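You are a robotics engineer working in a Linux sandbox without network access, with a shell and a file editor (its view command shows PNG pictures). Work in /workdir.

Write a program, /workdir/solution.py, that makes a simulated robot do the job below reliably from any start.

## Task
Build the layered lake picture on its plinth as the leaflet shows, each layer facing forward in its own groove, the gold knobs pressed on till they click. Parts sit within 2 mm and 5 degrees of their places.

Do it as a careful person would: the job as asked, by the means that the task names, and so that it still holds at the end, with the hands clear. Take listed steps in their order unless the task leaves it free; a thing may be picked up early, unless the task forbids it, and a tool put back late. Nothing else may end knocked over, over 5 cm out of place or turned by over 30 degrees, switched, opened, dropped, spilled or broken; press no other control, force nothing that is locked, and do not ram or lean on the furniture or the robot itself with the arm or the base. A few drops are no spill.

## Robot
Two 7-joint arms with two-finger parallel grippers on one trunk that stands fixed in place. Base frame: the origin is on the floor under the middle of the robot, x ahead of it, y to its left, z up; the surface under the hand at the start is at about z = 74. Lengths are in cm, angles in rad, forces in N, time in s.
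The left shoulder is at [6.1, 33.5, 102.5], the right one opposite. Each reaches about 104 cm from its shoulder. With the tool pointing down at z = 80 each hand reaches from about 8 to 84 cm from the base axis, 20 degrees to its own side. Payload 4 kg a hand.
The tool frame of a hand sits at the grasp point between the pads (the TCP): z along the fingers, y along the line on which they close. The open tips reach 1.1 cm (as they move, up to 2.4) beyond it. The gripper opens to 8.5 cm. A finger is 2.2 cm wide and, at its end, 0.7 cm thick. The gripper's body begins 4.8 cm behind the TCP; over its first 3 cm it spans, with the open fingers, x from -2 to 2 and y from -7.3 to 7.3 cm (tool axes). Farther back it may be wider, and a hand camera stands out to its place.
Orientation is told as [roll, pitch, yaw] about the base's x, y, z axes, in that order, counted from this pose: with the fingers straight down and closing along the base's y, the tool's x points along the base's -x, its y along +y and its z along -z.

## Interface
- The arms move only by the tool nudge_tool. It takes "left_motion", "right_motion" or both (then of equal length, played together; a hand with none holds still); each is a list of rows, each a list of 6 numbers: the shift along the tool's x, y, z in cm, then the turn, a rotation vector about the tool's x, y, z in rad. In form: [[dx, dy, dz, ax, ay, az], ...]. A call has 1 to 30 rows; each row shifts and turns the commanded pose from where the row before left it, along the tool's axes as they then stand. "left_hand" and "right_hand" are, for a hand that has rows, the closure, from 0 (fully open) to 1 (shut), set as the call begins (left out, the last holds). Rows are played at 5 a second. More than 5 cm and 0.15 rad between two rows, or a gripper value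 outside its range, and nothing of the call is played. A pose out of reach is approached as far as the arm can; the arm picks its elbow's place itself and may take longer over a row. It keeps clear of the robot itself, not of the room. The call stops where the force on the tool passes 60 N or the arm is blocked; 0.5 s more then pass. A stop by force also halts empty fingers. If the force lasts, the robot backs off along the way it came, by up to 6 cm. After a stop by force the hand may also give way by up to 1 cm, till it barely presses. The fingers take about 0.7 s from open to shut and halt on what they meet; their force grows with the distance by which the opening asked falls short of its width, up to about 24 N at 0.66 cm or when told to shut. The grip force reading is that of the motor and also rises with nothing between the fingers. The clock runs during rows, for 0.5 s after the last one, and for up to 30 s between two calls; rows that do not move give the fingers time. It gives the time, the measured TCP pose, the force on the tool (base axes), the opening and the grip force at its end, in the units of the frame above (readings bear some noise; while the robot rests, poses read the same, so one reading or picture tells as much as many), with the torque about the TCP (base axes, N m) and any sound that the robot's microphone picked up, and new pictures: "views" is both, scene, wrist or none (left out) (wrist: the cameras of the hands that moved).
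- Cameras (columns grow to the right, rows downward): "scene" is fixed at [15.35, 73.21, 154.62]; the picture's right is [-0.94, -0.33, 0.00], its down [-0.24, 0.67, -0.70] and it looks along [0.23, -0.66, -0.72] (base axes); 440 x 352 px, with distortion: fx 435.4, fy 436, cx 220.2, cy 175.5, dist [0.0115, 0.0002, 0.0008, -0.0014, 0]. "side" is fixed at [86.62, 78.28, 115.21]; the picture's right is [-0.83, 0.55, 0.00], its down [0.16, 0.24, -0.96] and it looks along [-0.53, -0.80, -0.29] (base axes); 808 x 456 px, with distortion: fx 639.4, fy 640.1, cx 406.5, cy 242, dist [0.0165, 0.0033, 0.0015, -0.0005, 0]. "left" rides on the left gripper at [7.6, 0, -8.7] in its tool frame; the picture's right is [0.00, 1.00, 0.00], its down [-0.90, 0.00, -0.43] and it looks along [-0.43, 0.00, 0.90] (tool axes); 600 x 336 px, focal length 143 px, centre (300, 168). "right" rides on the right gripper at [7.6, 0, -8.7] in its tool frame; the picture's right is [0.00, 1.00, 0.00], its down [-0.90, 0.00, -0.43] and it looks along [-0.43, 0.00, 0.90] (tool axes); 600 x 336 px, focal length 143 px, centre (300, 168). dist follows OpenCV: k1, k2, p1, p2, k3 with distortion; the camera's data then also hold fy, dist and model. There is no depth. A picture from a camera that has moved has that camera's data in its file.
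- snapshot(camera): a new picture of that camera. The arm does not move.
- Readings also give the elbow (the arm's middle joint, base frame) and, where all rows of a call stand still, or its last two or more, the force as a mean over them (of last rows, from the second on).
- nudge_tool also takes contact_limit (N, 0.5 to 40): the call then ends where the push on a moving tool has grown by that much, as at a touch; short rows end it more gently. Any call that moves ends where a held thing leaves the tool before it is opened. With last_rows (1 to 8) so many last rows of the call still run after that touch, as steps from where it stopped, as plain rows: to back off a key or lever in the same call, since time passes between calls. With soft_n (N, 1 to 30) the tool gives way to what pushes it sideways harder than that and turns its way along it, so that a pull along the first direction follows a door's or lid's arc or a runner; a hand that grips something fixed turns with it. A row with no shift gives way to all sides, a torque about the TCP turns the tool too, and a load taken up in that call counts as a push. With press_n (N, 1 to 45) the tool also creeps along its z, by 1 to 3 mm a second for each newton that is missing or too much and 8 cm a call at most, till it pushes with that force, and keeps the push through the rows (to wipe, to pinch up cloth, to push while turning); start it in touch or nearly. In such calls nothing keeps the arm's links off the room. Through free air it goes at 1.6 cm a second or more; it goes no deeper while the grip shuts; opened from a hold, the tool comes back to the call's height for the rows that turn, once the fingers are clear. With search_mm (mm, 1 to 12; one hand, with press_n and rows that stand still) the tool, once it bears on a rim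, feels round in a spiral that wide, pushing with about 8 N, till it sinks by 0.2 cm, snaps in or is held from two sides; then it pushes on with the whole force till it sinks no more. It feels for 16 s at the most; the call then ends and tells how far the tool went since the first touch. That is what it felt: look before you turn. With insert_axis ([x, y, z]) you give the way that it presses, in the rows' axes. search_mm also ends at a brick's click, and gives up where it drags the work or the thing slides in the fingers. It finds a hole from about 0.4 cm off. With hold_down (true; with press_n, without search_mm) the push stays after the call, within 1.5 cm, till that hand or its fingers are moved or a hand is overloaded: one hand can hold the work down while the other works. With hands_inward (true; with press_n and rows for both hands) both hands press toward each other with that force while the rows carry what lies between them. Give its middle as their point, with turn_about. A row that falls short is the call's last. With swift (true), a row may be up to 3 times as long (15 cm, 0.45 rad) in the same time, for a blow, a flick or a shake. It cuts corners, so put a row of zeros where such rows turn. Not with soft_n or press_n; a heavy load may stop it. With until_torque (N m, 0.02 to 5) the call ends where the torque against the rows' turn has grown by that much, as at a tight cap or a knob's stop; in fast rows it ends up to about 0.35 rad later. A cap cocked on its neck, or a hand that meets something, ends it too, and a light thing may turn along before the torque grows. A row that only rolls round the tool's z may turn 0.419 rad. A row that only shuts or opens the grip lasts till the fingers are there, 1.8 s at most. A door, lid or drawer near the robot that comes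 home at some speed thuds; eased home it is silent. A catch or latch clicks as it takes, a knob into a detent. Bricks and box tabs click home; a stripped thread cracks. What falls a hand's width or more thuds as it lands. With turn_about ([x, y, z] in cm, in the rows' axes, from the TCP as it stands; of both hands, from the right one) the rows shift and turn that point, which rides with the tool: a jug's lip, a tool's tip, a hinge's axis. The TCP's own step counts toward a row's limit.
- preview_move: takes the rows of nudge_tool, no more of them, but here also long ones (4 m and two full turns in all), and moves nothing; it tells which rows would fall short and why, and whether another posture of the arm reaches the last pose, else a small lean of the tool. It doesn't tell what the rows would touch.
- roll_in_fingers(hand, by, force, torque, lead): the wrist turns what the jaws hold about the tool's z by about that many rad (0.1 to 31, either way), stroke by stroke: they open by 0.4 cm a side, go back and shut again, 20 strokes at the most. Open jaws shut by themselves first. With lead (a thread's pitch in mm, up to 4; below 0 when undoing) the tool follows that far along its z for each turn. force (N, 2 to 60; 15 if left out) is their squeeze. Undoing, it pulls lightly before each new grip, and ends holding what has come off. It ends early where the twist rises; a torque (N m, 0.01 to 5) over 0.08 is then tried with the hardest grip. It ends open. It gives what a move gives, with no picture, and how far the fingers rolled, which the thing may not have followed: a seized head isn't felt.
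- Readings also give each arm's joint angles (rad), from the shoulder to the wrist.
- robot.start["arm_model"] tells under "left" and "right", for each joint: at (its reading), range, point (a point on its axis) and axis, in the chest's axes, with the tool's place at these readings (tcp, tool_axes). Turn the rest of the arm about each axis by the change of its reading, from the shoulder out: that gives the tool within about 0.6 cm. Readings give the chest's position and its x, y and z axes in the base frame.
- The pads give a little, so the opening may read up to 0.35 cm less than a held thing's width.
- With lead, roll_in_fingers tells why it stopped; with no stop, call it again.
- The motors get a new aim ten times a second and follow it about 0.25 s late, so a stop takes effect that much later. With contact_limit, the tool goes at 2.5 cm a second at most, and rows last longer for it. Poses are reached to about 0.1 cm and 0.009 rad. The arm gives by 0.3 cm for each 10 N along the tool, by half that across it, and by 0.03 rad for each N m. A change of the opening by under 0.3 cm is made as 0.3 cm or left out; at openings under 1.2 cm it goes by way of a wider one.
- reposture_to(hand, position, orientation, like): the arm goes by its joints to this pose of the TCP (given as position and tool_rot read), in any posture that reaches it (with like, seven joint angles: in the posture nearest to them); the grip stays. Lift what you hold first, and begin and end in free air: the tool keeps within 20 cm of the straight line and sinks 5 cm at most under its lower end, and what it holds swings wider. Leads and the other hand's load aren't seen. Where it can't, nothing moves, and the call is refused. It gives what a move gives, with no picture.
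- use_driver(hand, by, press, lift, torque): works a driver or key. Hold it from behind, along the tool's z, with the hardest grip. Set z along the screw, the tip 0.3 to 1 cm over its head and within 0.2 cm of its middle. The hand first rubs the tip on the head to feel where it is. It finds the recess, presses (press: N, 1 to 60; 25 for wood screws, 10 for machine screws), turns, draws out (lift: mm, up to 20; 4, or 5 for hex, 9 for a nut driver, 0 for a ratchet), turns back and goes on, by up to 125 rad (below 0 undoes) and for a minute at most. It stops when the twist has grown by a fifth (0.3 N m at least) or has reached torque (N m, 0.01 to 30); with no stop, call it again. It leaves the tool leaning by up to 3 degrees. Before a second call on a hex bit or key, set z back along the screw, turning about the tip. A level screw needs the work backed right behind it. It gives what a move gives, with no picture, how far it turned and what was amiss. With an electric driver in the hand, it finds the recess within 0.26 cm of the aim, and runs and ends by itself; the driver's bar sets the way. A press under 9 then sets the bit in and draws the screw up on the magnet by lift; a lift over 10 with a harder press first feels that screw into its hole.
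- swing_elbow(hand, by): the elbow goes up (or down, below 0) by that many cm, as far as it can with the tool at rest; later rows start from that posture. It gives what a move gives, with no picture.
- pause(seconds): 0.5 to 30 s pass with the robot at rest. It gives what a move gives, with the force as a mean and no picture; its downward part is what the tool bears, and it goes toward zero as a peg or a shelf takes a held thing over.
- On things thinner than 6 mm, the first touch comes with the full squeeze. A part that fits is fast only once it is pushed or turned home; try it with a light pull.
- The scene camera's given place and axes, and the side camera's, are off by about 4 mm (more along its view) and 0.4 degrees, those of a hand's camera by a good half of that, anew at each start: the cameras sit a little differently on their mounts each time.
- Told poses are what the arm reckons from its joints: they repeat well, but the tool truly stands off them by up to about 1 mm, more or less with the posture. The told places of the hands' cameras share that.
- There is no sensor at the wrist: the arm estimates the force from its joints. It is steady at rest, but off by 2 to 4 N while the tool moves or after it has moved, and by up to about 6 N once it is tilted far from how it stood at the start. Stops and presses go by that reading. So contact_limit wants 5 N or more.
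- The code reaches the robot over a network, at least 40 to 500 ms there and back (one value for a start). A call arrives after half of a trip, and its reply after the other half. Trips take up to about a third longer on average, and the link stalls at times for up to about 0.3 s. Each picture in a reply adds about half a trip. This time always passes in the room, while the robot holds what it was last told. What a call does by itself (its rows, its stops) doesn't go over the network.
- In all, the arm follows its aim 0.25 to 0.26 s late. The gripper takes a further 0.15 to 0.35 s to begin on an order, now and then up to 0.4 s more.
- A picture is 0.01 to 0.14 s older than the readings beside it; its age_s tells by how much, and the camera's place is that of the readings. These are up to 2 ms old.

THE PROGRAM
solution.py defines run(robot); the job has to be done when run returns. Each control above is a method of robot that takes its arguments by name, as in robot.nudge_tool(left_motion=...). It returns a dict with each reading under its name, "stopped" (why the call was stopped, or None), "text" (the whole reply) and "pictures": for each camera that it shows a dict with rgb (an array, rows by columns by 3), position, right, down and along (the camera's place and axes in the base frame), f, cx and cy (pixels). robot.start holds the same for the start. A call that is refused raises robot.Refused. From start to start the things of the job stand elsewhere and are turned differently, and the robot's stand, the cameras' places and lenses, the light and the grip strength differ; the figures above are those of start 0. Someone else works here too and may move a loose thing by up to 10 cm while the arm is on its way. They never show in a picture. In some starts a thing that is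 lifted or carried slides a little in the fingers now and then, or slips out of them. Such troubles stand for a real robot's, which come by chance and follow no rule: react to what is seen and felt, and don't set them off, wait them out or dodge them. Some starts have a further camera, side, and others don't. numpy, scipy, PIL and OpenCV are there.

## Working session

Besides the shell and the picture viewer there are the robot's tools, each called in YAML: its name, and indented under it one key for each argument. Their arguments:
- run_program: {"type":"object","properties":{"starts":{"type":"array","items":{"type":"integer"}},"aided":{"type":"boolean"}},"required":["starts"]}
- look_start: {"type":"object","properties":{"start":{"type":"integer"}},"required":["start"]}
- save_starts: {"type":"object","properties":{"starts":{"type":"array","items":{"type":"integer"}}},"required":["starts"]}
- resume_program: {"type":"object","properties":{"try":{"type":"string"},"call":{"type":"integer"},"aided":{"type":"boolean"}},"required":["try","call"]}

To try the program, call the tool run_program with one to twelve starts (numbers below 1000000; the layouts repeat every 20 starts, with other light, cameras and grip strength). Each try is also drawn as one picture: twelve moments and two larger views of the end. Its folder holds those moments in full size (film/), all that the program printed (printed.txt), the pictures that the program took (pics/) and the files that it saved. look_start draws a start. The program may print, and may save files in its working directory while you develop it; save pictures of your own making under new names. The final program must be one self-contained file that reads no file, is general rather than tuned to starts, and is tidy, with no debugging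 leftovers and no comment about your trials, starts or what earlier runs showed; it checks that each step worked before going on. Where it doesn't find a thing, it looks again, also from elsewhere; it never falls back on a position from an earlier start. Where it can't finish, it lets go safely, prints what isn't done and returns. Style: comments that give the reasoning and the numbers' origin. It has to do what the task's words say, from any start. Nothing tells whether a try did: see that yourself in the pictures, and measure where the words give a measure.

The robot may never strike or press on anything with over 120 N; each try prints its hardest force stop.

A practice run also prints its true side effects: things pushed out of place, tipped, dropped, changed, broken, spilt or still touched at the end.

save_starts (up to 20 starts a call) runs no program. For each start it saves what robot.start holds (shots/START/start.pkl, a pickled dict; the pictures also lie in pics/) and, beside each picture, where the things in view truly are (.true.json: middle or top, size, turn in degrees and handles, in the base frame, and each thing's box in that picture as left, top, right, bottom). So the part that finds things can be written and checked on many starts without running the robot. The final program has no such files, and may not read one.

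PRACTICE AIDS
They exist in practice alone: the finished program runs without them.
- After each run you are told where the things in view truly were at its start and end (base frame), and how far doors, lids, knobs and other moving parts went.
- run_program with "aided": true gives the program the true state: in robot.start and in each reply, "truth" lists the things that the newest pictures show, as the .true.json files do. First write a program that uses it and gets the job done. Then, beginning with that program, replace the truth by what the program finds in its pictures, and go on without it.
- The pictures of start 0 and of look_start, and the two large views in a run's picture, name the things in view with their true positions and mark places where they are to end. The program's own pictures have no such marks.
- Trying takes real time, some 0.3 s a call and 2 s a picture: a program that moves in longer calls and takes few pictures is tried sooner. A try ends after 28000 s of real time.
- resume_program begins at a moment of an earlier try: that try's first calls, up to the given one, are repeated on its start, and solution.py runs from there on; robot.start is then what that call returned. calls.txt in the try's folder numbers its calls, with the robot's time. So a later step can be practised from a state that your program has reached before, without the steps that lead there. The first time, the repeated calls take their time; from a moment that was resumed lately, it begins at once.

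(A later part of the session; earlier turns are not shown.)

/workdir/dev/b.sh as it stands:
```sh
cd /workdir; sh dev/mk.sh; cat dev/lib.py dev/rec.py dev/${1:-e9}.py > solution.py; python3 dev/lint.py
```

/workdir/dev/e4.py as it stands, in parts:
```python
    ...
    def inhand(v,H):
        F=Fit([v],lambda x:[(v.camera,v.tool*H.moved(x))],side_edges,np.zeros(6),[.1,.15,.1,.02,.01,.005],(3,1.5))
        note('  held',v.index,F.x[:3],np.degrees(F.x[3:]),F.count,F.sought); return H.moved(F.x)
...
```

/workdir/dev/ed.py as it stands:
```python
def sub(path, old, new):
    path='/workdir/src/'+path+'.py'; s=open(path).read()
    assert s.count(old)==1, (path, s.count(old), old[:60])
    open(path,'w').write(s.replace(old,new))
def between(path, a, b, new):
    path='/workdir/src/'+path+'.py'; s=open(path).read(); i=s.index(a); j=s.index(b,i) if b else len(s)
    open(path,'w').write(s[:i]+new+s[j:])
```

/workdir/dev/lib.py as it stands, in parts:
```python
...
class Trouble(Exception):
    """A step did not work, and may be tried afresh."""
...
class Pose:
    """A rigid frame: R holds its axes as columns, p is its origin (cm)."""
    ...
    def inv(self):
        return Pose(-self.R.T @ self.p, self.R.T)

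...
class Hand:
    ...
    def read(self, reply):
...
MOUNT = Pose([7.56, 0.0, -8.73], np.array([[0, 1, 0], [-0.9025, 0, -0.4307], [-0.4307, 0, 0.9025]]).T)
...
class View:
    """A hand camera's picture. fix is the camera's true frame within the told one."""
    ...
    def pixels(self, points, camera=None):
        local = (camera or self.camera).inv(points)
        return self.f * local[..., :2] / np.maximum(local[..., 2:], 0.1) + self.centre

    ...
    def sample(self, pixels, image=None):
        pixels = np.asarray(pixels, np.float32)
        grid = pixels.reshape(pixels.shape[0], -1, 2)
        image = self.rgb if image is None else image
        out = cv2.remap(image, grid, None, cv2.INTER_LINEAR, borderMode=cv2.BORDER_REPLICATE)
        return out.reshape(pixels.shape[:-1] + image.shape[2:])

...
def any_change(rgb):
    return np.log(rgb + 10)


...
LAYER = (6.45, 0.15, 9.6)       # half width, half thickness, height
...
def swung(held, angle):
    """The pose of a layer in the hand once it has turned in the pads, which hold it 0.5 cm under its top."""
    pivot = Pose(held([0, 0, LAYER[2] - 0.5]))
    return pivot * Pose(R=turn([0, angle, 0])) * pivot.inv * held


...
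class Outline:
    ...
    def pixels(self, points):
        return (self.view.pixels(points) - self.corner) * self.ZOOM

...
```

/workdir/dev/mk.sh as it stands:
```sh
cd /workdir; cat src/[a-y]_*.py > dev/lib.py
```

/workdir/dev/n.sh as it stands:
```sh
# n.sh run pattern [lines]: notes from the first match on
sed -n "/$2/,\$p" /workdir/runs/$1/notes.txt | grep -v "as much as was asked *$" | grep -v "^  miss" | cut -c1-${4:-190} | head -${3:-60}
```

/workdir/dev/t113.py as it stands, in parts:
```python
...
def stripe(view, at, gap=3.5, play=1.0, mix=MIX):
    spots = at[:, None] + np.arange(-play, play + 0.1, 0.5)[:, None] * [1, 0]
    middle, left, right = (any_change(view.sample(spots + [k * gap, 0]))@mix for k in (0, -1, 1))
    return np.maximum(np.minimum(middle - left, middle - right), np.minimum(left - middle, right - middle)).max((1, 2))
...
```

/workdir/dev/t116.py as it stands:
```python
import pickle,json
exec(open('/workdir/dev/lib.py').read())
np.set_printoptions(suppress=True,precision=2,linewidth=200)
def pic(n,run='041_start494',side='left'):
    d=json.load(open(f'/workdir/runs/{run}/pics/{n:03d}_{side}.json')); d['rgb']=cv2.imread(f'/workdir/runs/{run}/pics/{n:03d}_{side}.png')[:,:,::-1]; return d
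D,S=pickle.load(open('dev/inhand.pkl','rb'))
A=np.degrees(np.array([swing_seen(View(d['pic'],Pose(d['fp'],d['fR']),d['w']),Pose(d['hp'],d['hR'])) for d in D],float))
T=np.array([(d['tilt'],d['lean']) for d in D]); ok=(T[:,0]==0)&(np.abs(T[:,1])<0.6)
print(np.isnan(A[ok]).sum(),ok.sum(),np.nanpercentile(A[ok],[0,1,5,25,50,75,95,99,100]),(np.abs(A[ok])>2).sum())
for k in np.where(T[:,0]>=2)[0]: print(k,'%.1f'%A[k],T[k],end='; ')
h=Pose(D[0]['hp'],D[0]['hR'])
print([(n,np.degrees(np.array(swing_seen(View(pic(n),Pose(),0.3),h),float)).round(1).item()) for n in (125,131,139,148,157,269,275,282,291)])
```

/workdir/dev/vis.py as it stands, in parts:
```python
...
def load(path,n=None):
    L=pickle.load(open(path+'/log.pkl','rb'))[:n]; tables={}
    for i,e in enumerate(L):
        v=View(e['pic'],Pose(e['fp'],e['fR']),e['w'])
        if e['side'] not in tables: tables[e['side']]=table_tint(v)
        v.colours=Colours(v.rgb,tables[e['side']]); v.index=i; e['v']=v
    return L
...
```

```bash
cd /workdir; cat > dev/t117.py <<'E'
exec(open('/workdir/dev/t116.py').read().split("A=np.degrees")[0])
def sw(view, held, play=1.5, mode=0, gap=3, thr=0.15, full=False):
    angles = np.arange(-0.2, 0.3, 0.004)
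    corner = [np.sign(held.inv(MOUNT.p)[0]) * LAYER[0], 0, 0]
    way = view.pixels(view.tool([swung(held, angle)(corner) for angle in angles]))
    mix = np.c_[np.eye(3), [1, -1, 0], [0, -1, 1]]
    middle, left, right = (any_change(view.sample(way[:, None] + [[x + k, 0] for k in np.arange(-play,play+0.1,0.5)])) @ mix for x in (0, -gap, gap))
    s = np.maximum(np.minimum(middle - left, middle - right), np.minimum(left - middle, right - middle))
    if mode==0: s=s.max(2); stripe=s[:,s[:55].sum(0).argmax()]
    if mode==1: s=s.max(2); stripe=s[:,s[30:55].sum(0).argmax()]
    if mode==2: s=s.reshape(len(s),-1); stripe=s[:,s[30:55].sum(0).argmax()]
    if mode==3: s=s.reshape(len(s),-1); stripe=s[:,(s[25:50].mean(0)-np.abs(s[60:]).mean(0)).argmax()]
    end = np.argmax(np.cumsum(np.minimum(stripe, 2*thr) - thr))
    if not 12<=end<len(angles)-12: return None
    inner, outer = stripe[end - 12:end - 7].mean(), stripe[end + 8:end + 13].mean()
    if full: print(stripe[::3])
    if outer > 0.1 or inner < outer + 0.15: return None
    return angles[end - 6] + 0.004 * np.clip((stripe[end - 8:end + 8] - outer) / (inner - outer), 0, 1).sum()
V=[(View(d['pic'],Pose(d['fp'],d['fR']),d['w']),Pose(d['hp'],d['hR'])) for d in D]
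h=V[0][1]; W=[(View(pic(n),Pose(),0.3),h) for n in (125,131,139,269,275,282,291)]
T=np.array([(d['tilt'],d['lean']) for d in D]); ok=(T[:,0]==0)&(np.abs(T[:,1])<0.6)
for mode,play,gap in product((0,1,2),(1.0,1.5),(3,3.5)):
    A=np.degrees(np.array([sw(v,h,play,mode,gap) for v,h in V+W],float)); B=A[len(V):]; A=A[:len(V)]
    print(mode,play,gap,np.isnan(A[ok]).sum(),np.nanpercentile(A[ok],[0,1,50,99,100]),(np.abs(A[ok])>2).sum(),np.where(ok&(np.abs(A)>2.6))[0],A[[320,322,324,329,341,343,404]].round(1),B.round(1))
E
python3 dev/t117.py
```

```text
0 1.0 3 10 [-1.92 -1.71 -0.31  1.73  2.26] 2 [] [ nan  3.3  2.2 -4.8  6.  -6.5  0.4] [ nan  nan  nan  0.9 -0.   0.7 -5.6]
0 1.0 3.5 14 [-1.93 -1.68 -0.27  1.69  2.2 ] 2 [] [ 6.5  3.3  2.1 -4.8  6.  -6.   0.8] [ 0.9  1.   1.1  0.9 -0.1  0.7 -5.5]
0 1.5 3 11 [-2.86 -1.74 -0.37  1.73  2.26] 3 [17] [ nan  3.3  2.2 -4.8  5.7 -6.   nan] [ 0.7  0.9  1.   0.9  0.2  0.7 -5.6]
0 1.5 3.5 14 [-1.93 -1.68 -0.32  1.69  2.2 ] 2 [] [ 6.5  3.3  2.1 -4.8  5.7 -6.  -0.1] [ 0.8  1.1  1.   0.9  0.1  0.7 -5.5]
1 1.0 3 15 [-1.92 -1.66 -0.19  1.74  2.26] 2 [] [ nan  3.3  2.2 -5.3  5.9  nan  nan] [ nan  nan  nan  0.9 -0.   0.7  nan]
1 1.0 3.5 11 [-1.93 -1.67 -0.2   1.74  2.3 ] 2 [] [ 6.5  3.3  2.1 -5.   5.9  nan  1.3] [ 0.9  1.   1.1  0.9 -0.1  0.7  nan]
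1 1.5 3 15 [-1.92 -1.66 -0.2   1.74  2.26] 2 [] [ nan  3.3  2.2 -4.8  5.7 -6.   nan] [0.7 0.9 1.  0.9 0.2 0.7 nan]
1 1.5 3.5 11 [-1.93 -1.67 -0.2   1.74  2.3 ] 2 [] [ 6.5  3.3  2.1 -4.8  5.7 -6.   1.3] [0.8 1.1 1.  0.9 0.1 0.7 nan]
2 1.0 3 26 [-1.92 -1.63 -0.19  1.69  2.29] 2 [] [nan 3.3 2.2 nan nan nan nan] [ nan  nan  nan  0.9 -0.   0.7  nan]
2 1.0 3.5 16 [-1.92 -1.64 -0.19  1.76  2.3 ] 2 [] [6.4 3.3 2.1 nan 5.8 nan nan] [ 0.9  0.9  0.8  1.  -0.1  0.8  nan]
2 1.5 3 25 [-1.92 -1.63 -0.19  1.69  2.29] 2 [] [ nan  3.3  2.2  nan  5.7 -6.   nan] [0.7 0.9 0.6 0.9 0.2 0.7 nan]
2 1.5 3.5 16 [-1.92 -1.64 -0.19  1.76  2.3 ] 2 [] [ 6.4  3.3  2.1  nan  5.7 -6.   nan] [0.8 0.8 0.6 1.  0.1 0.7 nan]
```

```bash
cd /workdir; cat > /tmp/e.py <<'E'
exec(open('/workdir/dev/ed.py').read())
between('d_models','    middle, left, right = (any_change(view.sample(way','    inner, outer = stripe','''    middle, left, right = (any_change(view.sample(way[:, None] + [[x + k / 2, 0] for k in range(-3, 4)])) @ mix
                           for x in (0, -3.5, 3.5))
    columns = np.maximum(np.minimum(middle - left, middle - right), np.minimum(left - middle, right - middle)).max(2)
    stripe = columns[:, columns[angles < 0.02].sum(0).argmax()]
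    end = np.argmax(np.cumsum(np.minimum(stripe, 0.3) - 0.15))
    if not 12 <= end < len(angles) - 12:
        return None
''')
E
python3 /tmp/e.py; sh dev/b.sh; python3 dev/t116.py; sed -n '/^def swung/,/^RACK_PITCH/p' src/d_models.py; sed -n '/def set_layer/,/---- the top plate/p' src/m_builder.py
```

```text
never used: ['TRUTH', 'os', 'run', 'truth']
unused in cue {'view'}
14 473 [-1.93 -1.68 -1.36 -0.8  -0.32  0.14  0.74  1.69  2.2 ] 2
83 0.7 [ 2.   -0.32]; 289 -1.1 [ 2.   -0.01]; 320 6.5 [ 7.  -0.3]; 322 3.3 [3.   0.07]; 324 2.1 [ 2.   -0.16]; 329 -4.8 [11.    0.23]; 330 -4.9 [10.   -4.77]; 331 -4.9 [10.   -5.25]; 332 -4.9 [11.  -5.2]; 333 -4.9 [11.   -5.21]; 334 -5.6 [15.   -5.12]; 335 -6.0 [17.   -5.66]; 336 nan [42.   -5.91]; 337 nan [ 41.   -12.75]; 338 nan [ 45.   -15.26]; 339 nan [ 47.   -18.17]; 341 5.7 [ 6.   -0.06]; 343 -6.0 [ 7.  -0.4]; 404 -0.1 [ 3.   -3.32]; 411 -1.4 [2.  0.2]; [(125, 0.8), (131, 1.1), (139, 1.0), (148, -0.9), (157, -0.8), (269, 0.9), (275, 0.1), (282, 0.7), (291, -5.5)]
def swung(held, angle):
    """The pose of a layer in the hand once it has turned in the pads, which hold it 0.5 cm under its top."""
    pivot = Pose(held([0, 0, LAYER[2] - 0.5]))
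    return pivot * Pose(R=turn([0, angle, 0])) * pivot.inv * held


def swing_seen(view, held):
    """How far a layer has turned in the pads, or None where the picture doesn't tell.

    Seen edge-on it is a thin stripe that ends at its lower corner. Unlike the hand's shadow, in which it
    may lie, a stripe differs from the ground on both its sides, in some colour or in the ratio of two.
    """
    angles = np.arange(-0.2, 0.3, 0.004)                # a third of a pixel apart
    corner = [np.sign(held.inv(MOUNT.p)[0]) * LAYER[0], 0, 0]
    way = view.pixels(view.tool([swung(held, angle)(corner) for angle in angles]))
    mix = np.c_[np.eye(3), [1, -1, 0], [0, -1, 1]]
    middle, left, right = (any_change(view.sample(way[:, None] + [[x + k / 2, 0] for k in range(-3, 4)])) @ mix
                           for x in (0, -3.5, 3.5))
    columns = np.maximum(np.minimum(middle - left, middle - right), np.minimum(left - middle, right - middle)).max(2)
    stripe = columns[:, columns[angles < 0.02].sum(0).argmax()]
    end = np.argmax(np.cumsum(np.minimum(stripe, 0.3) - 0.15))
    if not 12 <= end < len(angles) - 12:
        return None
    inner, outer = stripe[end - 12:end - 7].mean(), stripe[end + 8:end + 13].mean()
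    if outer > 0.1 or inner < outer + 0.15:             # the grain makes up to 0.1
        return None
    # Its tip is blurred, and seems to end a pixel short.
    return angles[end - 6] + 0.004 * np.clip((stripe[end - 8:end + 8] - outer) / (inner - outer), 0, 1).sum()


RACK_PITCH = 3.8
    def set_layer(self, hand, kind):
        groove = Pose([0, SLOT[1] + GROOVE_PITCH * (3 - LAYERS.index(kind)), 0])
        hand, held = self.fetch(hand, kind, [groove], self.take_layer)
        hand.safe = max(hand.safe, CLEAR + 8.5)
        hand.move((hand.aim.raised(1.6), 0.8))
        # From beside the plinth, best from behind, the lower corner shows against the table and the frame is in sight.
        lookouts = [Pose([0, y, PANEL[2] + 3.5]) for y in (7.5, -7.5)]
        taken, zero, along = held, None, 0.0
        for across in (0, 0, 0, 0.15, -0.15, 0, 0.3, -0.3, 0.15, -0.15, 0, 0):
            view = self.hover(hand, lambda plinth: [plinth * pose * held.inv for pose in lookouts], held, *LAYER_BOX)
            swing = swing_seen(view, taken)
            note("  swing", view.index, swing and "%.1f" % np.degrees(swing))
            if swing is not None:
                # Up to 0.035 rad may be the first picture's own error; from then on even the least turn shows.
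                zero = swing * (abs(swing) < 0.035) if zero is None else zero
                held = swung(taken, swing - zero)
            end = self.slide_in(hand, self.plinth * groove * Pose([along, across, 0]), held)
            if end is None:
                if self.seat_layer(hand, self.plinth * groove, kind.name):
                    break
                taken, held, zero, end = hand.held, hand.held, None, 0
            along, hand.safe = np.clip(along - 0.2 * end, -0.6, 0.6), hand.aim.p[2]      # the mouth is 0.55 cm too wide
        else:
            raise Trouble("the %s doesn't slide in" % kind.name)
        del self.rack[kind]
        self.built.append((groove, *LAYER_BOX))
        hand.rise(4)
        self.track_plinth(hand.look())

    @staticmethod
    def slide_in(hand, seat, held):
        """Lower a layer into its grooves. If it won't go, draw it out and tell which end met something (-1, 0, 1)."""
        home = seat * held.inv
        # The fingers are thicker than the gap to the last layer, so they stop just over its top.
        tips = home([[-1.1, 0, finger_reach(0)], [1.1, 0, finger_reach(0)]])[:, 2].min()
        hand.move(home.raised(PANEL[2] + 3.5))
        # 4 N on a corner turn the layer in the pads. The force reading misses that, but the arm's give shows it.
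        gives = []
        for height in (PANEL[2] + 1.2, PANEL[2] - 0.55, PANEL[2] - 1.2, TOP + 0.1 - tips):
            goal = hand.aim.at_height(home.p[2] + height)
            stopped = hand.advance(goal, 0.5, 8)
            gives.append(np.r_[hand.pose.p[2] - goal.p[2], turn_of(hand.pose.R @ goal.R.T) @ seat.R[:, 1]])
            lag, tilt = gives[-1] - gives[0]
            note("  give %.2f %.2f" % (lag, np.degrees(tilt)), stopped)
            if stopped or (lag > 0.14 and len(gives) < 4):
                note("  blocked", hand.pose.p - home.p)
                hand.move((home.at_height(max(hand.pose.p[2], home.p[2] + PANEL[2]) + 0.5), 1.5),
                          home.raised(PANEL[2] + 3.5))
                return -np.sign(tilt) * (abs(tilt) > 0.003)
        return None

    def seat_layer(self, hand, seat, name):
        """Let the layer run down its last 3 cm; if the shutting fingers still meet it, they push it down.

        Returns whether it is home. If not, the hand has drawn it out again.
        """
        def felt(tool, x, start):
            """How far its top stands too high. 0.25 cm to the front, the fingertips miss the layer behind it."""
            height = hand.feel(tool, seat([x, -0.25, LAYER[2]]), 0.8, start)
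            note("  felt %.2f" % height)
            if height < -0.55:
                self.last, self.astray = seat, True
                raise Trouble("the %s isn't in its grooves" % name)
            return height

        hand.play([hand.aim] * 2, 1.3)
        (source, opening), hand.origin, hand.safe = hand.origin, None, CLEAR
        if hand.grip(0) < 0.12 and felt(hand.aim, 0, 0.5) < 0.25:
            return True
        tool = hand_down(hand.aim.p, hand.aim.yaw - np.pi)
        hand.move(hand.aim.raised(4), tool.raised(4), opening=1.3)
        for _ in range(3):                      # it wedges like a drawer, so the higher end has to give first
            ends, heights = (-4.5, 4.5), []
            for end in ends:
                heights.append(felt(tool, end, 3.8))
                hand.move(hand.aim.at_height(tool.p[2] + 4))
            note("  ends", heights)
            if max(heights) < 0.25:
                return True
            if min(heights) > 0.8:              # it rides on a rib, and a push would only pry the sides apart
                self.last, self.astray, source = seat.raised(np.mean(heights)), True, source * hand.held
                grip = Pose(np.r_[seat.p[:2], TOP - 0.1 + finger_reach(0)], tool.R)
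                hand.move(grip.at_height(hand.aim.p[2]), opening=1.7)
                held = self.close_on(hand, self.last, self.last.inv * grip, 2 * LAYER[1], 0.3)
                hand.origin, hand.safe = (source * held.inv, opening), CLEAR + 10
                hand.move(((seat * held.inv).raised(PANEL[2] + 3.5), 1.5))
                return False
            felt(tool, ends[int(np.argmax(heights))], 3.8)
            hand.press(15)
            hand.move(hand.aim.at_height(tool.p[2] + 4))
        raise GiveUp("the %s sticks in its grooves" % name)

    # ---- the top plate
```

```bash
cd /workdir; cat > /tmp/e.py <<'E'
exec(open('/workdir/dev/ed.py').read())
sub('m_builder','''        for across in (0, 0, 0, 0.15, -0.15, 0, 0.3, -0.3, 0.15, -0.15, 0, 0):
''','''        for tries, across in enumerate((0, 0, 0, 0.15, -0.15, 0, 0.3, -0.3, 0.15, -0.15, 0, 0)):
''')
sub('m_builder','''                held = swung(taken, swing - zero)
''','''                held = swung(taken, swing - zero)
                if swing < -0.07 and tries > 1:         # the upper corner hides the lower, so it may be much more
                    raise Trouble("the %s has turned in the fingers" % kind.name)
''')
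E
python3 /tmp/e.py; sh dev/b.sh; python3 - <<'E'
import pickle,numpy as np
D,S=pickle.load(open('/workdir/dev/inhand.pkl','rb'))
print(sorted({int(d['run'].split('start')[1])%20 for d in D if abs(d['hR'][2,0])>0.2}))
E
for s in 501 502; do cat runs/041_start$s/printed.txt | cut -c1-110; done
```

```text
never used: ['TRUTH', 'os', 'run', 'truth']
unused in cue {'view'}
[0, 5, 13, 15, 17]
Trying again: the part slipped out of the left hand.
Trying again: the fingers closed to 1.48 cm, not 1.15.
Trying again: out of the left hand's reach.
Trying again: out of the right hand's reach.
Trying again: the fingers closed to 1.48 cm, not 1.15.
Trying again: the green rose is easier for the other hand.
The lake picture is built.
Trying again: the part slipped out of the left hand.
Trying again: out of the left hand's reach.
Trying again: out of the left hand's reach.
Trying again: out of the left hand's reach.
Trying again: out of the left hand's reach.
Trying again: out of the left hand's reach.
Trying again: out of the right hand's reach.
The lake picture is built.
```

run_program:
  starts: [494,501,502,505,513]
  aided: true

```text
start 494: the program ran to its end; ended at 644 s after 363 calls; force stops 0; side effects: none; picture: runs/042_start494/film.png
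truly, at the start (base frame, cm): picture plinth middle [50.0, 1.8, 75.2], turned 177.0 degrees; grooved frame side middle [61.5, -16.2, 81.5], turned -90.0 degrees; grooved frame side middle [61.5, -23.2, 81.5], turned -90.0 degrees; window mount middle [46.4, 27.3, 79.6], turned -82.0 degrees; reeds layer middle [53.9, 28.3, 79.6], turned -82.0 degrees; boat layer middle [61.4, 29.3, 79.6], turned -82.0 degrees; lake layer middle [42.6, 26.8, 79.6], turned -82.0 degrees; pines layer middle [65.2, 29.8, 79.6], turned -82.0 degrees; mountain layer middle [50.1, 27.8, 79.6], turned -82.0 degrees; sky layer middle [57.7, 28.8, 79.6], turned -82.0 degrees; open top plate middle [54.0, -31.3, 75.9], turned 0.0 degrees; pegged paper rose middle [52.9, -10.3, 75.3], turned 143.0 degrees; pegged paper rose middle [41.3, -27.0, 76.1], turned 56.0 degrees; gold knob middle [41.8, -10.0, 75.0], turned -159.0 degrees; gold knob middle [54.9, -21.0, 75.8], turned 40.0 degrees; picture frame board middle [54.0, -23.5, 75.2], turned -90.0 degrees
truly, at the end (base frame, cm): picture plinth middle [49.9, 1.7, 75.2], turned 177.0 degrees; grooved frame side middle [43.1, 0.6, 81.5], turned -3.0 degrees; grooved frame side middle [56.6, -0.1, 81.5], turned 177.0 degrees; window mount middle [50.0, 2.7, 81.2], turned 177.0 degrees; reeds layer middle [49.9, 1.8, 81.2], turned 177.0 degrees; boat layer middle [49.9, 1.0, 81.2], turned 177.0 degrees; lake layer middle [49.9, 0.2, 81.2], turned 177.0 degrees; pines layer middle [49.8, -0.6, 81.2], turned 177.0 degrees; mountain layer middle [49.8, -1.4, 81.2], turned 177.0 degrees; sky layer middle [49.7, -2.1, 81.2], turned 177.0 degrees; open top plate middle [49.8, 0.3, 86.6], turned -3.0 degrees; pegged paper rose middle [54.1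, 5.1, 76.4], turned -79.0 degrees; pegged paper rose middle [46.1, 5.5, 76.4], turned 51.0 degrees; gold knob middle [56.9, -0.1, 87.9], turned -163.0 degrees; gold knob middle [42.9, 0.6, 87.9], turned 73.0 degrees; cardboard base middle [51.4, -44.4, 74.5], turned 95.0 degrees
The lake picture is built.

start 501: the program ran to its end; ended at 712 s after 390 calls; force stops 0; side effects: none; picture: runs/042_start501/film.png
truly, at the start (base frame, cm): picture plinth middle [55.5, 1.6, 75.2], turned 80.0 degrees; grooved frame side middle [61.5, -16.3, 81.5], turned -90.0 degrees; grooved frame side middle [61.5, -23.3, 81.5], turned -90.0 degrees; window mount middle [45.2, 28.3, 79.6], turned -92.0 degrees; reeds layer middle [52.8, 28.1, 79.6], turned -92.0 degrees; boat layer middle [60.4, 27.9, 79.6], turned -92.0 degrees; lake layer middle [41.4, 28.4, 79.6], turned -92.0 degrees; pines layer middle [64.2, 27.8, 79.6], turned -92.0 degrees; mountain layer middle [49.0, 28.2, 79.6], turned -92.0 degrees; sky layer middle [56.6, 28.0, 79.6], turned -92.0 degrees; open top plate middle [54.0, -31.3, 75.9], turned 0.0 degrees; pegged paper rose middle [46.0, -15.5, 76.1], turned -56.0 degrees; pegged paper rose middle [40.1, -28.7, 76.1], turned -170.0 degrees; gold knob middle [52.9, -11.4, 75.8], turned -52.0 degrees; gold knob middle [40.9, -20.1, 75.8], turned 16.0 degrees; picture layer board middle [52.8, 28.1, 75.0], turned -92.0 degrees
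truly, at the end (base frame, cm): picture plinth middle [55.4, 1.7, 75.2], turned 80.0 degrees; grooved frame side middle [55.1, 8.5, 81.5], turned -100.0 degrees; grooved frame side middle [52.9, -4.7, 81.5], turned 80.0 degrees; window mount middle [56.4, 1.5, 81.2], turned 80.0 degrees; reeds layer middle [55.6, 1.7, 81.2], turned 80.0 degrees; boat layer middle [54.8, 1.8, 81.2], turned 80.0 degrees; lake layer middle [54.0, 1.9, 81.2], turned 80.0 degrees; pines layer middle [53.3, 2.1, 81.2], turned 80.0 degrees; mountain layer middle [52.4, 2.2, 81.2], turned 80.0 degrees; sky layer middle [51.6, 2.4, 81.2], turned 80.0 degrees; open top plate middle [54.0, 1.9, 86.5], turned 80.0 degrees; pegged paper rose middle [58.2, -2.9, 76.4], turned -59.0 degrees; pegged paper rose middle [59.7, 5.0, 76.4], turned 146.0 degrees; gold knob middle [52.8, -4.9, 87.9], turned -27.0 degrees; gold knob middle [55.2, 8.8, 87.9], turned 43.0 degrees; cardboard base middle [55.2, -43.9, 74.5], turned 92.0 degrees
Trying again: the green rose is easier for the other hand.
The lake picture is built.

start 502: the program ran to its end; ended at 749 s after 420 calls; force stops 0; side effects: none; picture: runs/042_start502/film.png
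truly, at the start (base frame, cm): picture plinth middle [39.2, 2.7, 75.2], turned 53.0 degrees; grooved frame side middle [51.5, -16.2, 81.5], turned -90.0 degrees; grooved frame side middle [51.5, -23.2, 81.5], turned -90.0 degrees; window mount middle [34.7, 27.9, 79.6], turned -88.0 degrees; reeds layer middle [42.3, 28.2, 79.6], turned -88.0 degrees; boat layer middle [49.9, 28.6, 79.6], turned -88.0 degrees; lake layer middle [30.9, 27.8, 79.6], turned -88.0 degrees; pines layer middle [53.7, 28.7, 79.6], turned -88.0 degrees; mountain layer middle [38.5, 28.1, 79.6], turned -88.0 degrees; sky layer middle [46.1, 28.4, 79.6], turned -88.0 degrees; open top plate middle [44.0, -31.3, 75.9], turned 0.0 degrees; pegged paper rose middle [32.3, -30.6, 76.1], turned 161.0 degrees; pegged paper rose middle [40.3, -16.7, 76.4], turned 44.0 degrees; gold knob middle [27.5, -25.5, 74.9], turned -102.0 degrees; gold knob middle [36.2, -9.6, 74.9], turned 178.0 degrees; picture frame board middle [44.0, -23.5, 75.2], turned -90.0 degrees
truly, at the end (base frame, cm): picture plinth middle [39.2, 2.6, 75.2], turned 53.0 degrees; grooved frame side middle [42.2, 8.8, 81.5], turned -127.0 degrees; grooved frame side middle [34.1, -1.8, 81.5], turned 53.0 degrees; window mount middle [40.1, 2.1, 81.2], turned 53.0 degrees; reeds layer middle [39.5, 2.6, 81.2], turned 53.0 degrees; boat layer middle [38.8, 3.1, 81.2], turned 53.0 degrees; lake layer middle [38.2, 3.5, 81.2], turned 53.0 degrees; pines layer middle [37.5, 4.0, 81.2], turned 53.0 degrees; mountain layer middle [36.9, 4.5, 81.2], turned 53.0 degrees; sky layer middle [36.2, 5.0, 81.2], turned 53.0 degrees; open top plate middle [38.1, 3.5, 86.6], turned 53.0 degrees; pegged paper rose middle [32.3, -30.6, 76.1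], turned 161.0 degrees; pegged paper rose middle [40.3, -18.3, 76.0], turned 0.0 degrees; gold knob middle [42.6, 9.4, 88.6], turned -4.0 degrees; gold knob middle [33.9, -2.0, 87.9], turned -112.0 degrees; cardboard base middle [47.4, -43.3, 74.5], turned 88.0 degrees
Stopped: the knob doesn't click. Not done: the right knob, the green rose, the pink rose.

start 505: the program ran to its end; ended at 682 s after 373 calls; force stops 0; side effects: none; picture: runs/042_start505/film.png
truly, at the start (base frame, cm): picture plinth middle [31.9, 0.8, 75.2], turned 104.0 degrees; grooved frame side middle [46.5, -16.3, 81.5], turned -90.0 degrees; grooved frame side middle [46.5, -23.3, 81.5], turned -90.0 degrees; window mount middle [30.7, 28.1, 79.6], turned -93.0 degrees; reeds layer middle [38.3, 27.7, 79.6], turned -93.0 degrees; boat layer middle [45.9, 27.3, 79.6], turned -93.0 degrees; lake layer middle [26.9, 28.4, 79.6], turned -93.0 degrees; pines layer middle [49.7, 27.1, 79.6], turned -93.0 degrees; mountain layer middle [34.5, 27.9, 79.6], turned -93.0 degrees; sky layer middle [42.1, 27.5, 79.6], turned -93.0 degrees; open top plate middle [39.0, -31.3, 75.9], turned 0.0 degrees; pegged paper rose middle [27.3, -31.0, 76.1], turned 117.0 degrees; pegged paper rose middle [31.4, -19.3, 76.1], turned -130.0 degrees; gold knob middle [40.3, -20.5, 75.8], turned -81.0 degrees; gold knob middle [49.0, -6.2, 75.0], turned 83.0 degrees; picture frame board middle [39.0, -23.5, 75.2], turned -90.0 degrees
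truly, at the end (base frame, cm): picture plinth middle [31.9, 0.7, 75.2], turned 104.0 degrees; grooved frame side middle [28.9, 6.9, 81.5], turned -76.0 degrees; grooved frame side middle [32.1, -6.2, 81.5], turned 104.0 degrees; window mount middle [32.8, 0.9, 81.2], turned 104.0 degrees; reeds layer middle [32.1, 0.7, 81.2], turned 104.0 degrees; boat layer middle [31.3, 0.6, 81.2], turned 104.0 degrees; lake layer middle [30.5, 0.4, 81.2], turned 104.0 degrees; pines layer middle [29.7, 0.2, 81.2], turned 104.0 degrees; mountain layer middle [28.9, -0.1, 81.2], turned 104.0 degrees; sky layer middle [28.2, -0.2, 81.2], turned 104.0 degrees; open top plate middle [30.5, 0.4, 86.5], turned 104.0 degrees; pegged paper rose middle [36.3, -2.3, 76.4], turned -149.0 degrees; pegged paper rose middle [34.4, 5.4, 76.4], turned -83.0 degrees; gold knob middle [32.2, -6.4, 87.9], turned -50.0 degrees; gold knob middle [28.8, 7.1, 87.9], turned 115.0 degrees; cardboard base middle [41.4, -43.9, 74.5], turned 90.0 degrees
The lake picture is built.

start 513: the program ran to its end; ended at 857 s after 424 calls; force stops 0; side effects: none; picture: runs/042_start513/film.png
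truly, at the start (base frame, cm): picture plinth middle [43.8, 8.6, 75.2], turned -26.0 degrees; grooved frame side middle [46.9, -10.5, 81.5], turned -86.0 degrees; grooved frame side middle [47.3, -17.5, 81.5], turned -86.0 degrees; window mount middle [31.4, 33.5, 79.6], turned -90.0 degrees; reeds layer middle [39.0, 33.5, 79.6], turned -90.0 degrees; boat layer middle [46.6, 33.5, 79.6], turned -90.0 degrees; lake layer middle [27.6, 33.5, 79.6], turned -90.0 degrees; pines layer middle [50.4, 33.5, 79.6], turned -90.0 degrees; mountain layer middle [35.2, 33.5, 79.6], turned -90.0 degrees; sky layer middle [42.8, 33.5, 79.6], turned -90.0 degrees; open top plate middle [40.4, -26.0, 75.9], turned 4.0 degrees; pegged paper rose middle [24.6, -17.7, 74.8], turned -106.0 degrees; pegged paper rose middle [41.0, -19.3, 76.1], turned -12.0 degrees; gold knob middle [31.6, -16.5, 75.8], turned 115.0 degrees; gold knob middle [22.9, -6.1, 74.9], turned 84.0 degrees; picture layer board middle [39.0, 33.5, 75.0], turned -90.0 degrees
truly, at the end (base frame, cm): picture plinth middle [44.4, 8.8, 75.2], turned -34.0 degrees; grooved frame side middle [39.7, 13.8, 81.5], turned -34.0 degrees; grooved frame side middle [50.8, 6.2, 81.5], turned 146.0 degrees; window mount middle [43.9, 8.0, 81.2], turned -34.0 degrees; reeds layer middle [44.3, 8.7, 81.2], turned -34.0 degrees; boat layer middle [44.8, 9.3, 81.2], turned -34.0 degrees; lake layer middle [45.2, 10.0, 81.2], turned -34.0 degrees; pines layer middle [45.7, 10.6, 81.2], turned -34.0 degrees; mountain layer middle [46.2, 11.3, 81.2], turned -34.0 degrees; sky layer middle [46.6, 12.0, 81.2], turned -34.0 degrees; open top plate middle [45.2, 9.9, 86.5], turned -34.0 degrees; pegged paper rose middle [39.1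, 8.2, 76.4], turned 100.0 degrees; pegged paper rose middle [45.7, 3.7, 76.4], turned -42.0 degrees; gold knob middle [39.5, 13.9, 87.9], turned 132.0 degrees; gold knob middle [51.0, 6.1, 87.9], turned 127.0 degrees; cardboard base middle [38.0, -39.4, 74.5], turned 95.0 degrees
The lake picture is built.
```

```bash
cd /workdir; for s in 494 501 502 505 513; do echo $s felt $(grep "felt" runs/042_start$s/notes.txt | awk '{print $NF}') swing $(grep "swing" runs/042_start$s/notes.txt | awk '{print $NF}'); grep "^!!" runs/042_start$s/notes.txt | cut -c1-120; done; sh dev/n.sh 042_start502 "== set_knob \[1\]" 70; sed -n '/def set_knob/,/def set_rose/p' src/o_small.py
```

```text
494 felt -0.04 -0.11 -0.05 -0.05 -0.04 -0.04 -0.06 swing 2.54] 2.96] 0.3 -0.1 0.3 0.1 -0.1 0.2 0.2
501 felt -0.04 -0.05 -0.01 -0.02 -0.06 -0.03 -0.04 swing 2.21] ] 1.93] 1.93] 0.4 -0.0 -0.1 -0.1 0.3 -0.1 0.2
!! set_rose the green rose is easier for the other hand 321 
502 felt -0.00 -0.00 0.02 0.01 -0.01 0.00 0.03 swing 0.6 0.4 -0.1 0.3 -0.0 0.4 0.2
505 felt -0.02 -0.03 -0.05 0.04 0.03 -0.02 -0.02 swing -2.08] -2.08] -1.65] -1.85] -0.1 0.0 -0.4 -1.0 -0.6 -0.4 -0.3 ] 2.06]
513 felt -0.06 -0.05 -0.03 -0.05 -0.03 -0.07 -0.07 swing -1.77] -1.96] -2.42] -3.04] -0.1 -0.0 -0.1 -0.2 1.88] 2.37] -0.2 0.4 1.56] 1.69] -0.2
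== set_knob [1] right 322 t543
  small gold knob 78 [ 27.52 -25.37  75.03] [-0.99  0.16  0.  ] cost 0.54 lead 0.33
  way right [ 44.91 -28.31  75.8 ] lean 97 pick 8 put 8 True [0.   0.   1.77]
  before grip [ 0.12 -0.07 -0.1 ]
  gripped 1.87 39 N [-0.04 -0.1  -0.07]
  ~true in hand 80 gold knob [-0.19  0.14  1.83] tilt 90
   #337 t580 repos r {'hand': 'right'} [ 44.44 -27.97  98.68] F [ 0.2 -0.2  0.9] w 1.87  [ 0.06  0.31  0.01  1.7  -0.11  1.23 -0.79]
  small gold knob 83 [ 44.13 -27.62  75.71] [-0.71  0.71  0.  ] cost 0.22 lead 0.38
  way right [ 39.81 -25.01  75.8 ] lean 75 pick 15 put 15 False [-0.    0.    1.92]
  before grip [-0.03  0.05 -0.05]
  gripped 1.87 39 N [ 0.02 -0.02 -0.01]
  ~true in hand 85 gold knob [ 0.09 -0.13  1.84] tilt 90
  small gold knob 88 [ 39.11 -24.29  75.77] [-0.71  0.71  0.  ] cost 0.54 lead 0.40
  way right [ 39.1  -30.9   74.85] lean 45 pick 45 put 45 False [-0.    0.    2.37]
  before grip [-0.02 -0.01 -0.01]
  gripped 1.84 39 N [0.06 0.04 0.07]
  ~true in hand 90 gold knob [ 0.02 -0.11  2.34] tilt 90
   #373 t663 repos r {'hand': 'right'} [ 40.67 -31.5   98.69] F [-0.2  0.  -0.2] w 1.84  [-0.26  0.73 -0.3   1.31 -0.05  1.87  2.78]
  small gold knob 93 [ 39.35 -30.7   76.07] [0. 0. 1.] cost 1.29 lead 0.39
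  way None [42.27  9.15 86.9 ] lean 0 pick 0 put 0 False [-0.4   0.    1.62]
  before grip [ 0.02 -0.11 -0.01]
  gripped 1.87 39 N [-0.03 -0.05  0.05]
  ~true in hand 95 gold knob [-0.23  0.06  1.47] tilt 29
  ~true in hand 96 gold knob [-0.27  0.07  1.47] tilt 29
  plinth 96 [ 0.08 -0.04  0.03] -0.16 [0.01 0.01] 150 167
  plate 96 [ 0.02  0.01 -0.01] 0.033974325640837674 [0.01 0.01] 88 116
  rim 0.11
  fed [0.11 0.   0.  ] [0.15 0.1  0.64] 0.57 0.90
  top 0.95
  pressed False [ 0.37  0.49 -1.27]
  top 0.91
  pressed False [ 0.37  0.5  -1.3 ]
    def set_knob(self, hand, sign):
        seat = Pose([sign * SLOT[0], SLOT[1], PANEL[2] + PLATE[2]])
        tool, middle = self.place_knob(hand, seat)
        # The pads would slide along the knob before it clicks, so their tips press it home: squarely, if the arm can.
        upright = hand_down(middle + 4.5 * UP, tool.yaw - np.pi)
        if hand.chain.follow(hand.line(upright), hand.q) is not None:
            tool = upright
        for _ in range(2):
            high = hand.feel(tool, middle, 0.7)
            note("  top %.2f" % high)
            if high < -0.35:
                raise Trouble("the knob isn't on its pin")
            clicked = any(hand.press(force) for force in (16, 22, 30, 38))
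            note("  pressed", clicked, hand.pose.p - tool.p)
            hand.rise(4)
            if clicked:
                self.crowns.append((seat, Knob.height))
                return
        raise GiveUp("the knob doesn't click")

    def looks_seated(self, hand, kind, seat):
        """Whether the pictures show a rose upright and low in its hole."""
        pose, _ = self.inspect(hand, kind, seat([0, 0, kind.middle])) or (Pose(), None)
        return tilt_of(pose) < 1 and np.linalg.norm(pose.p - seat.p) < 0.8 and pose.p[2] < seat.p[2] + 0.15

    def set_rose(self, hand, kind, sign):
```

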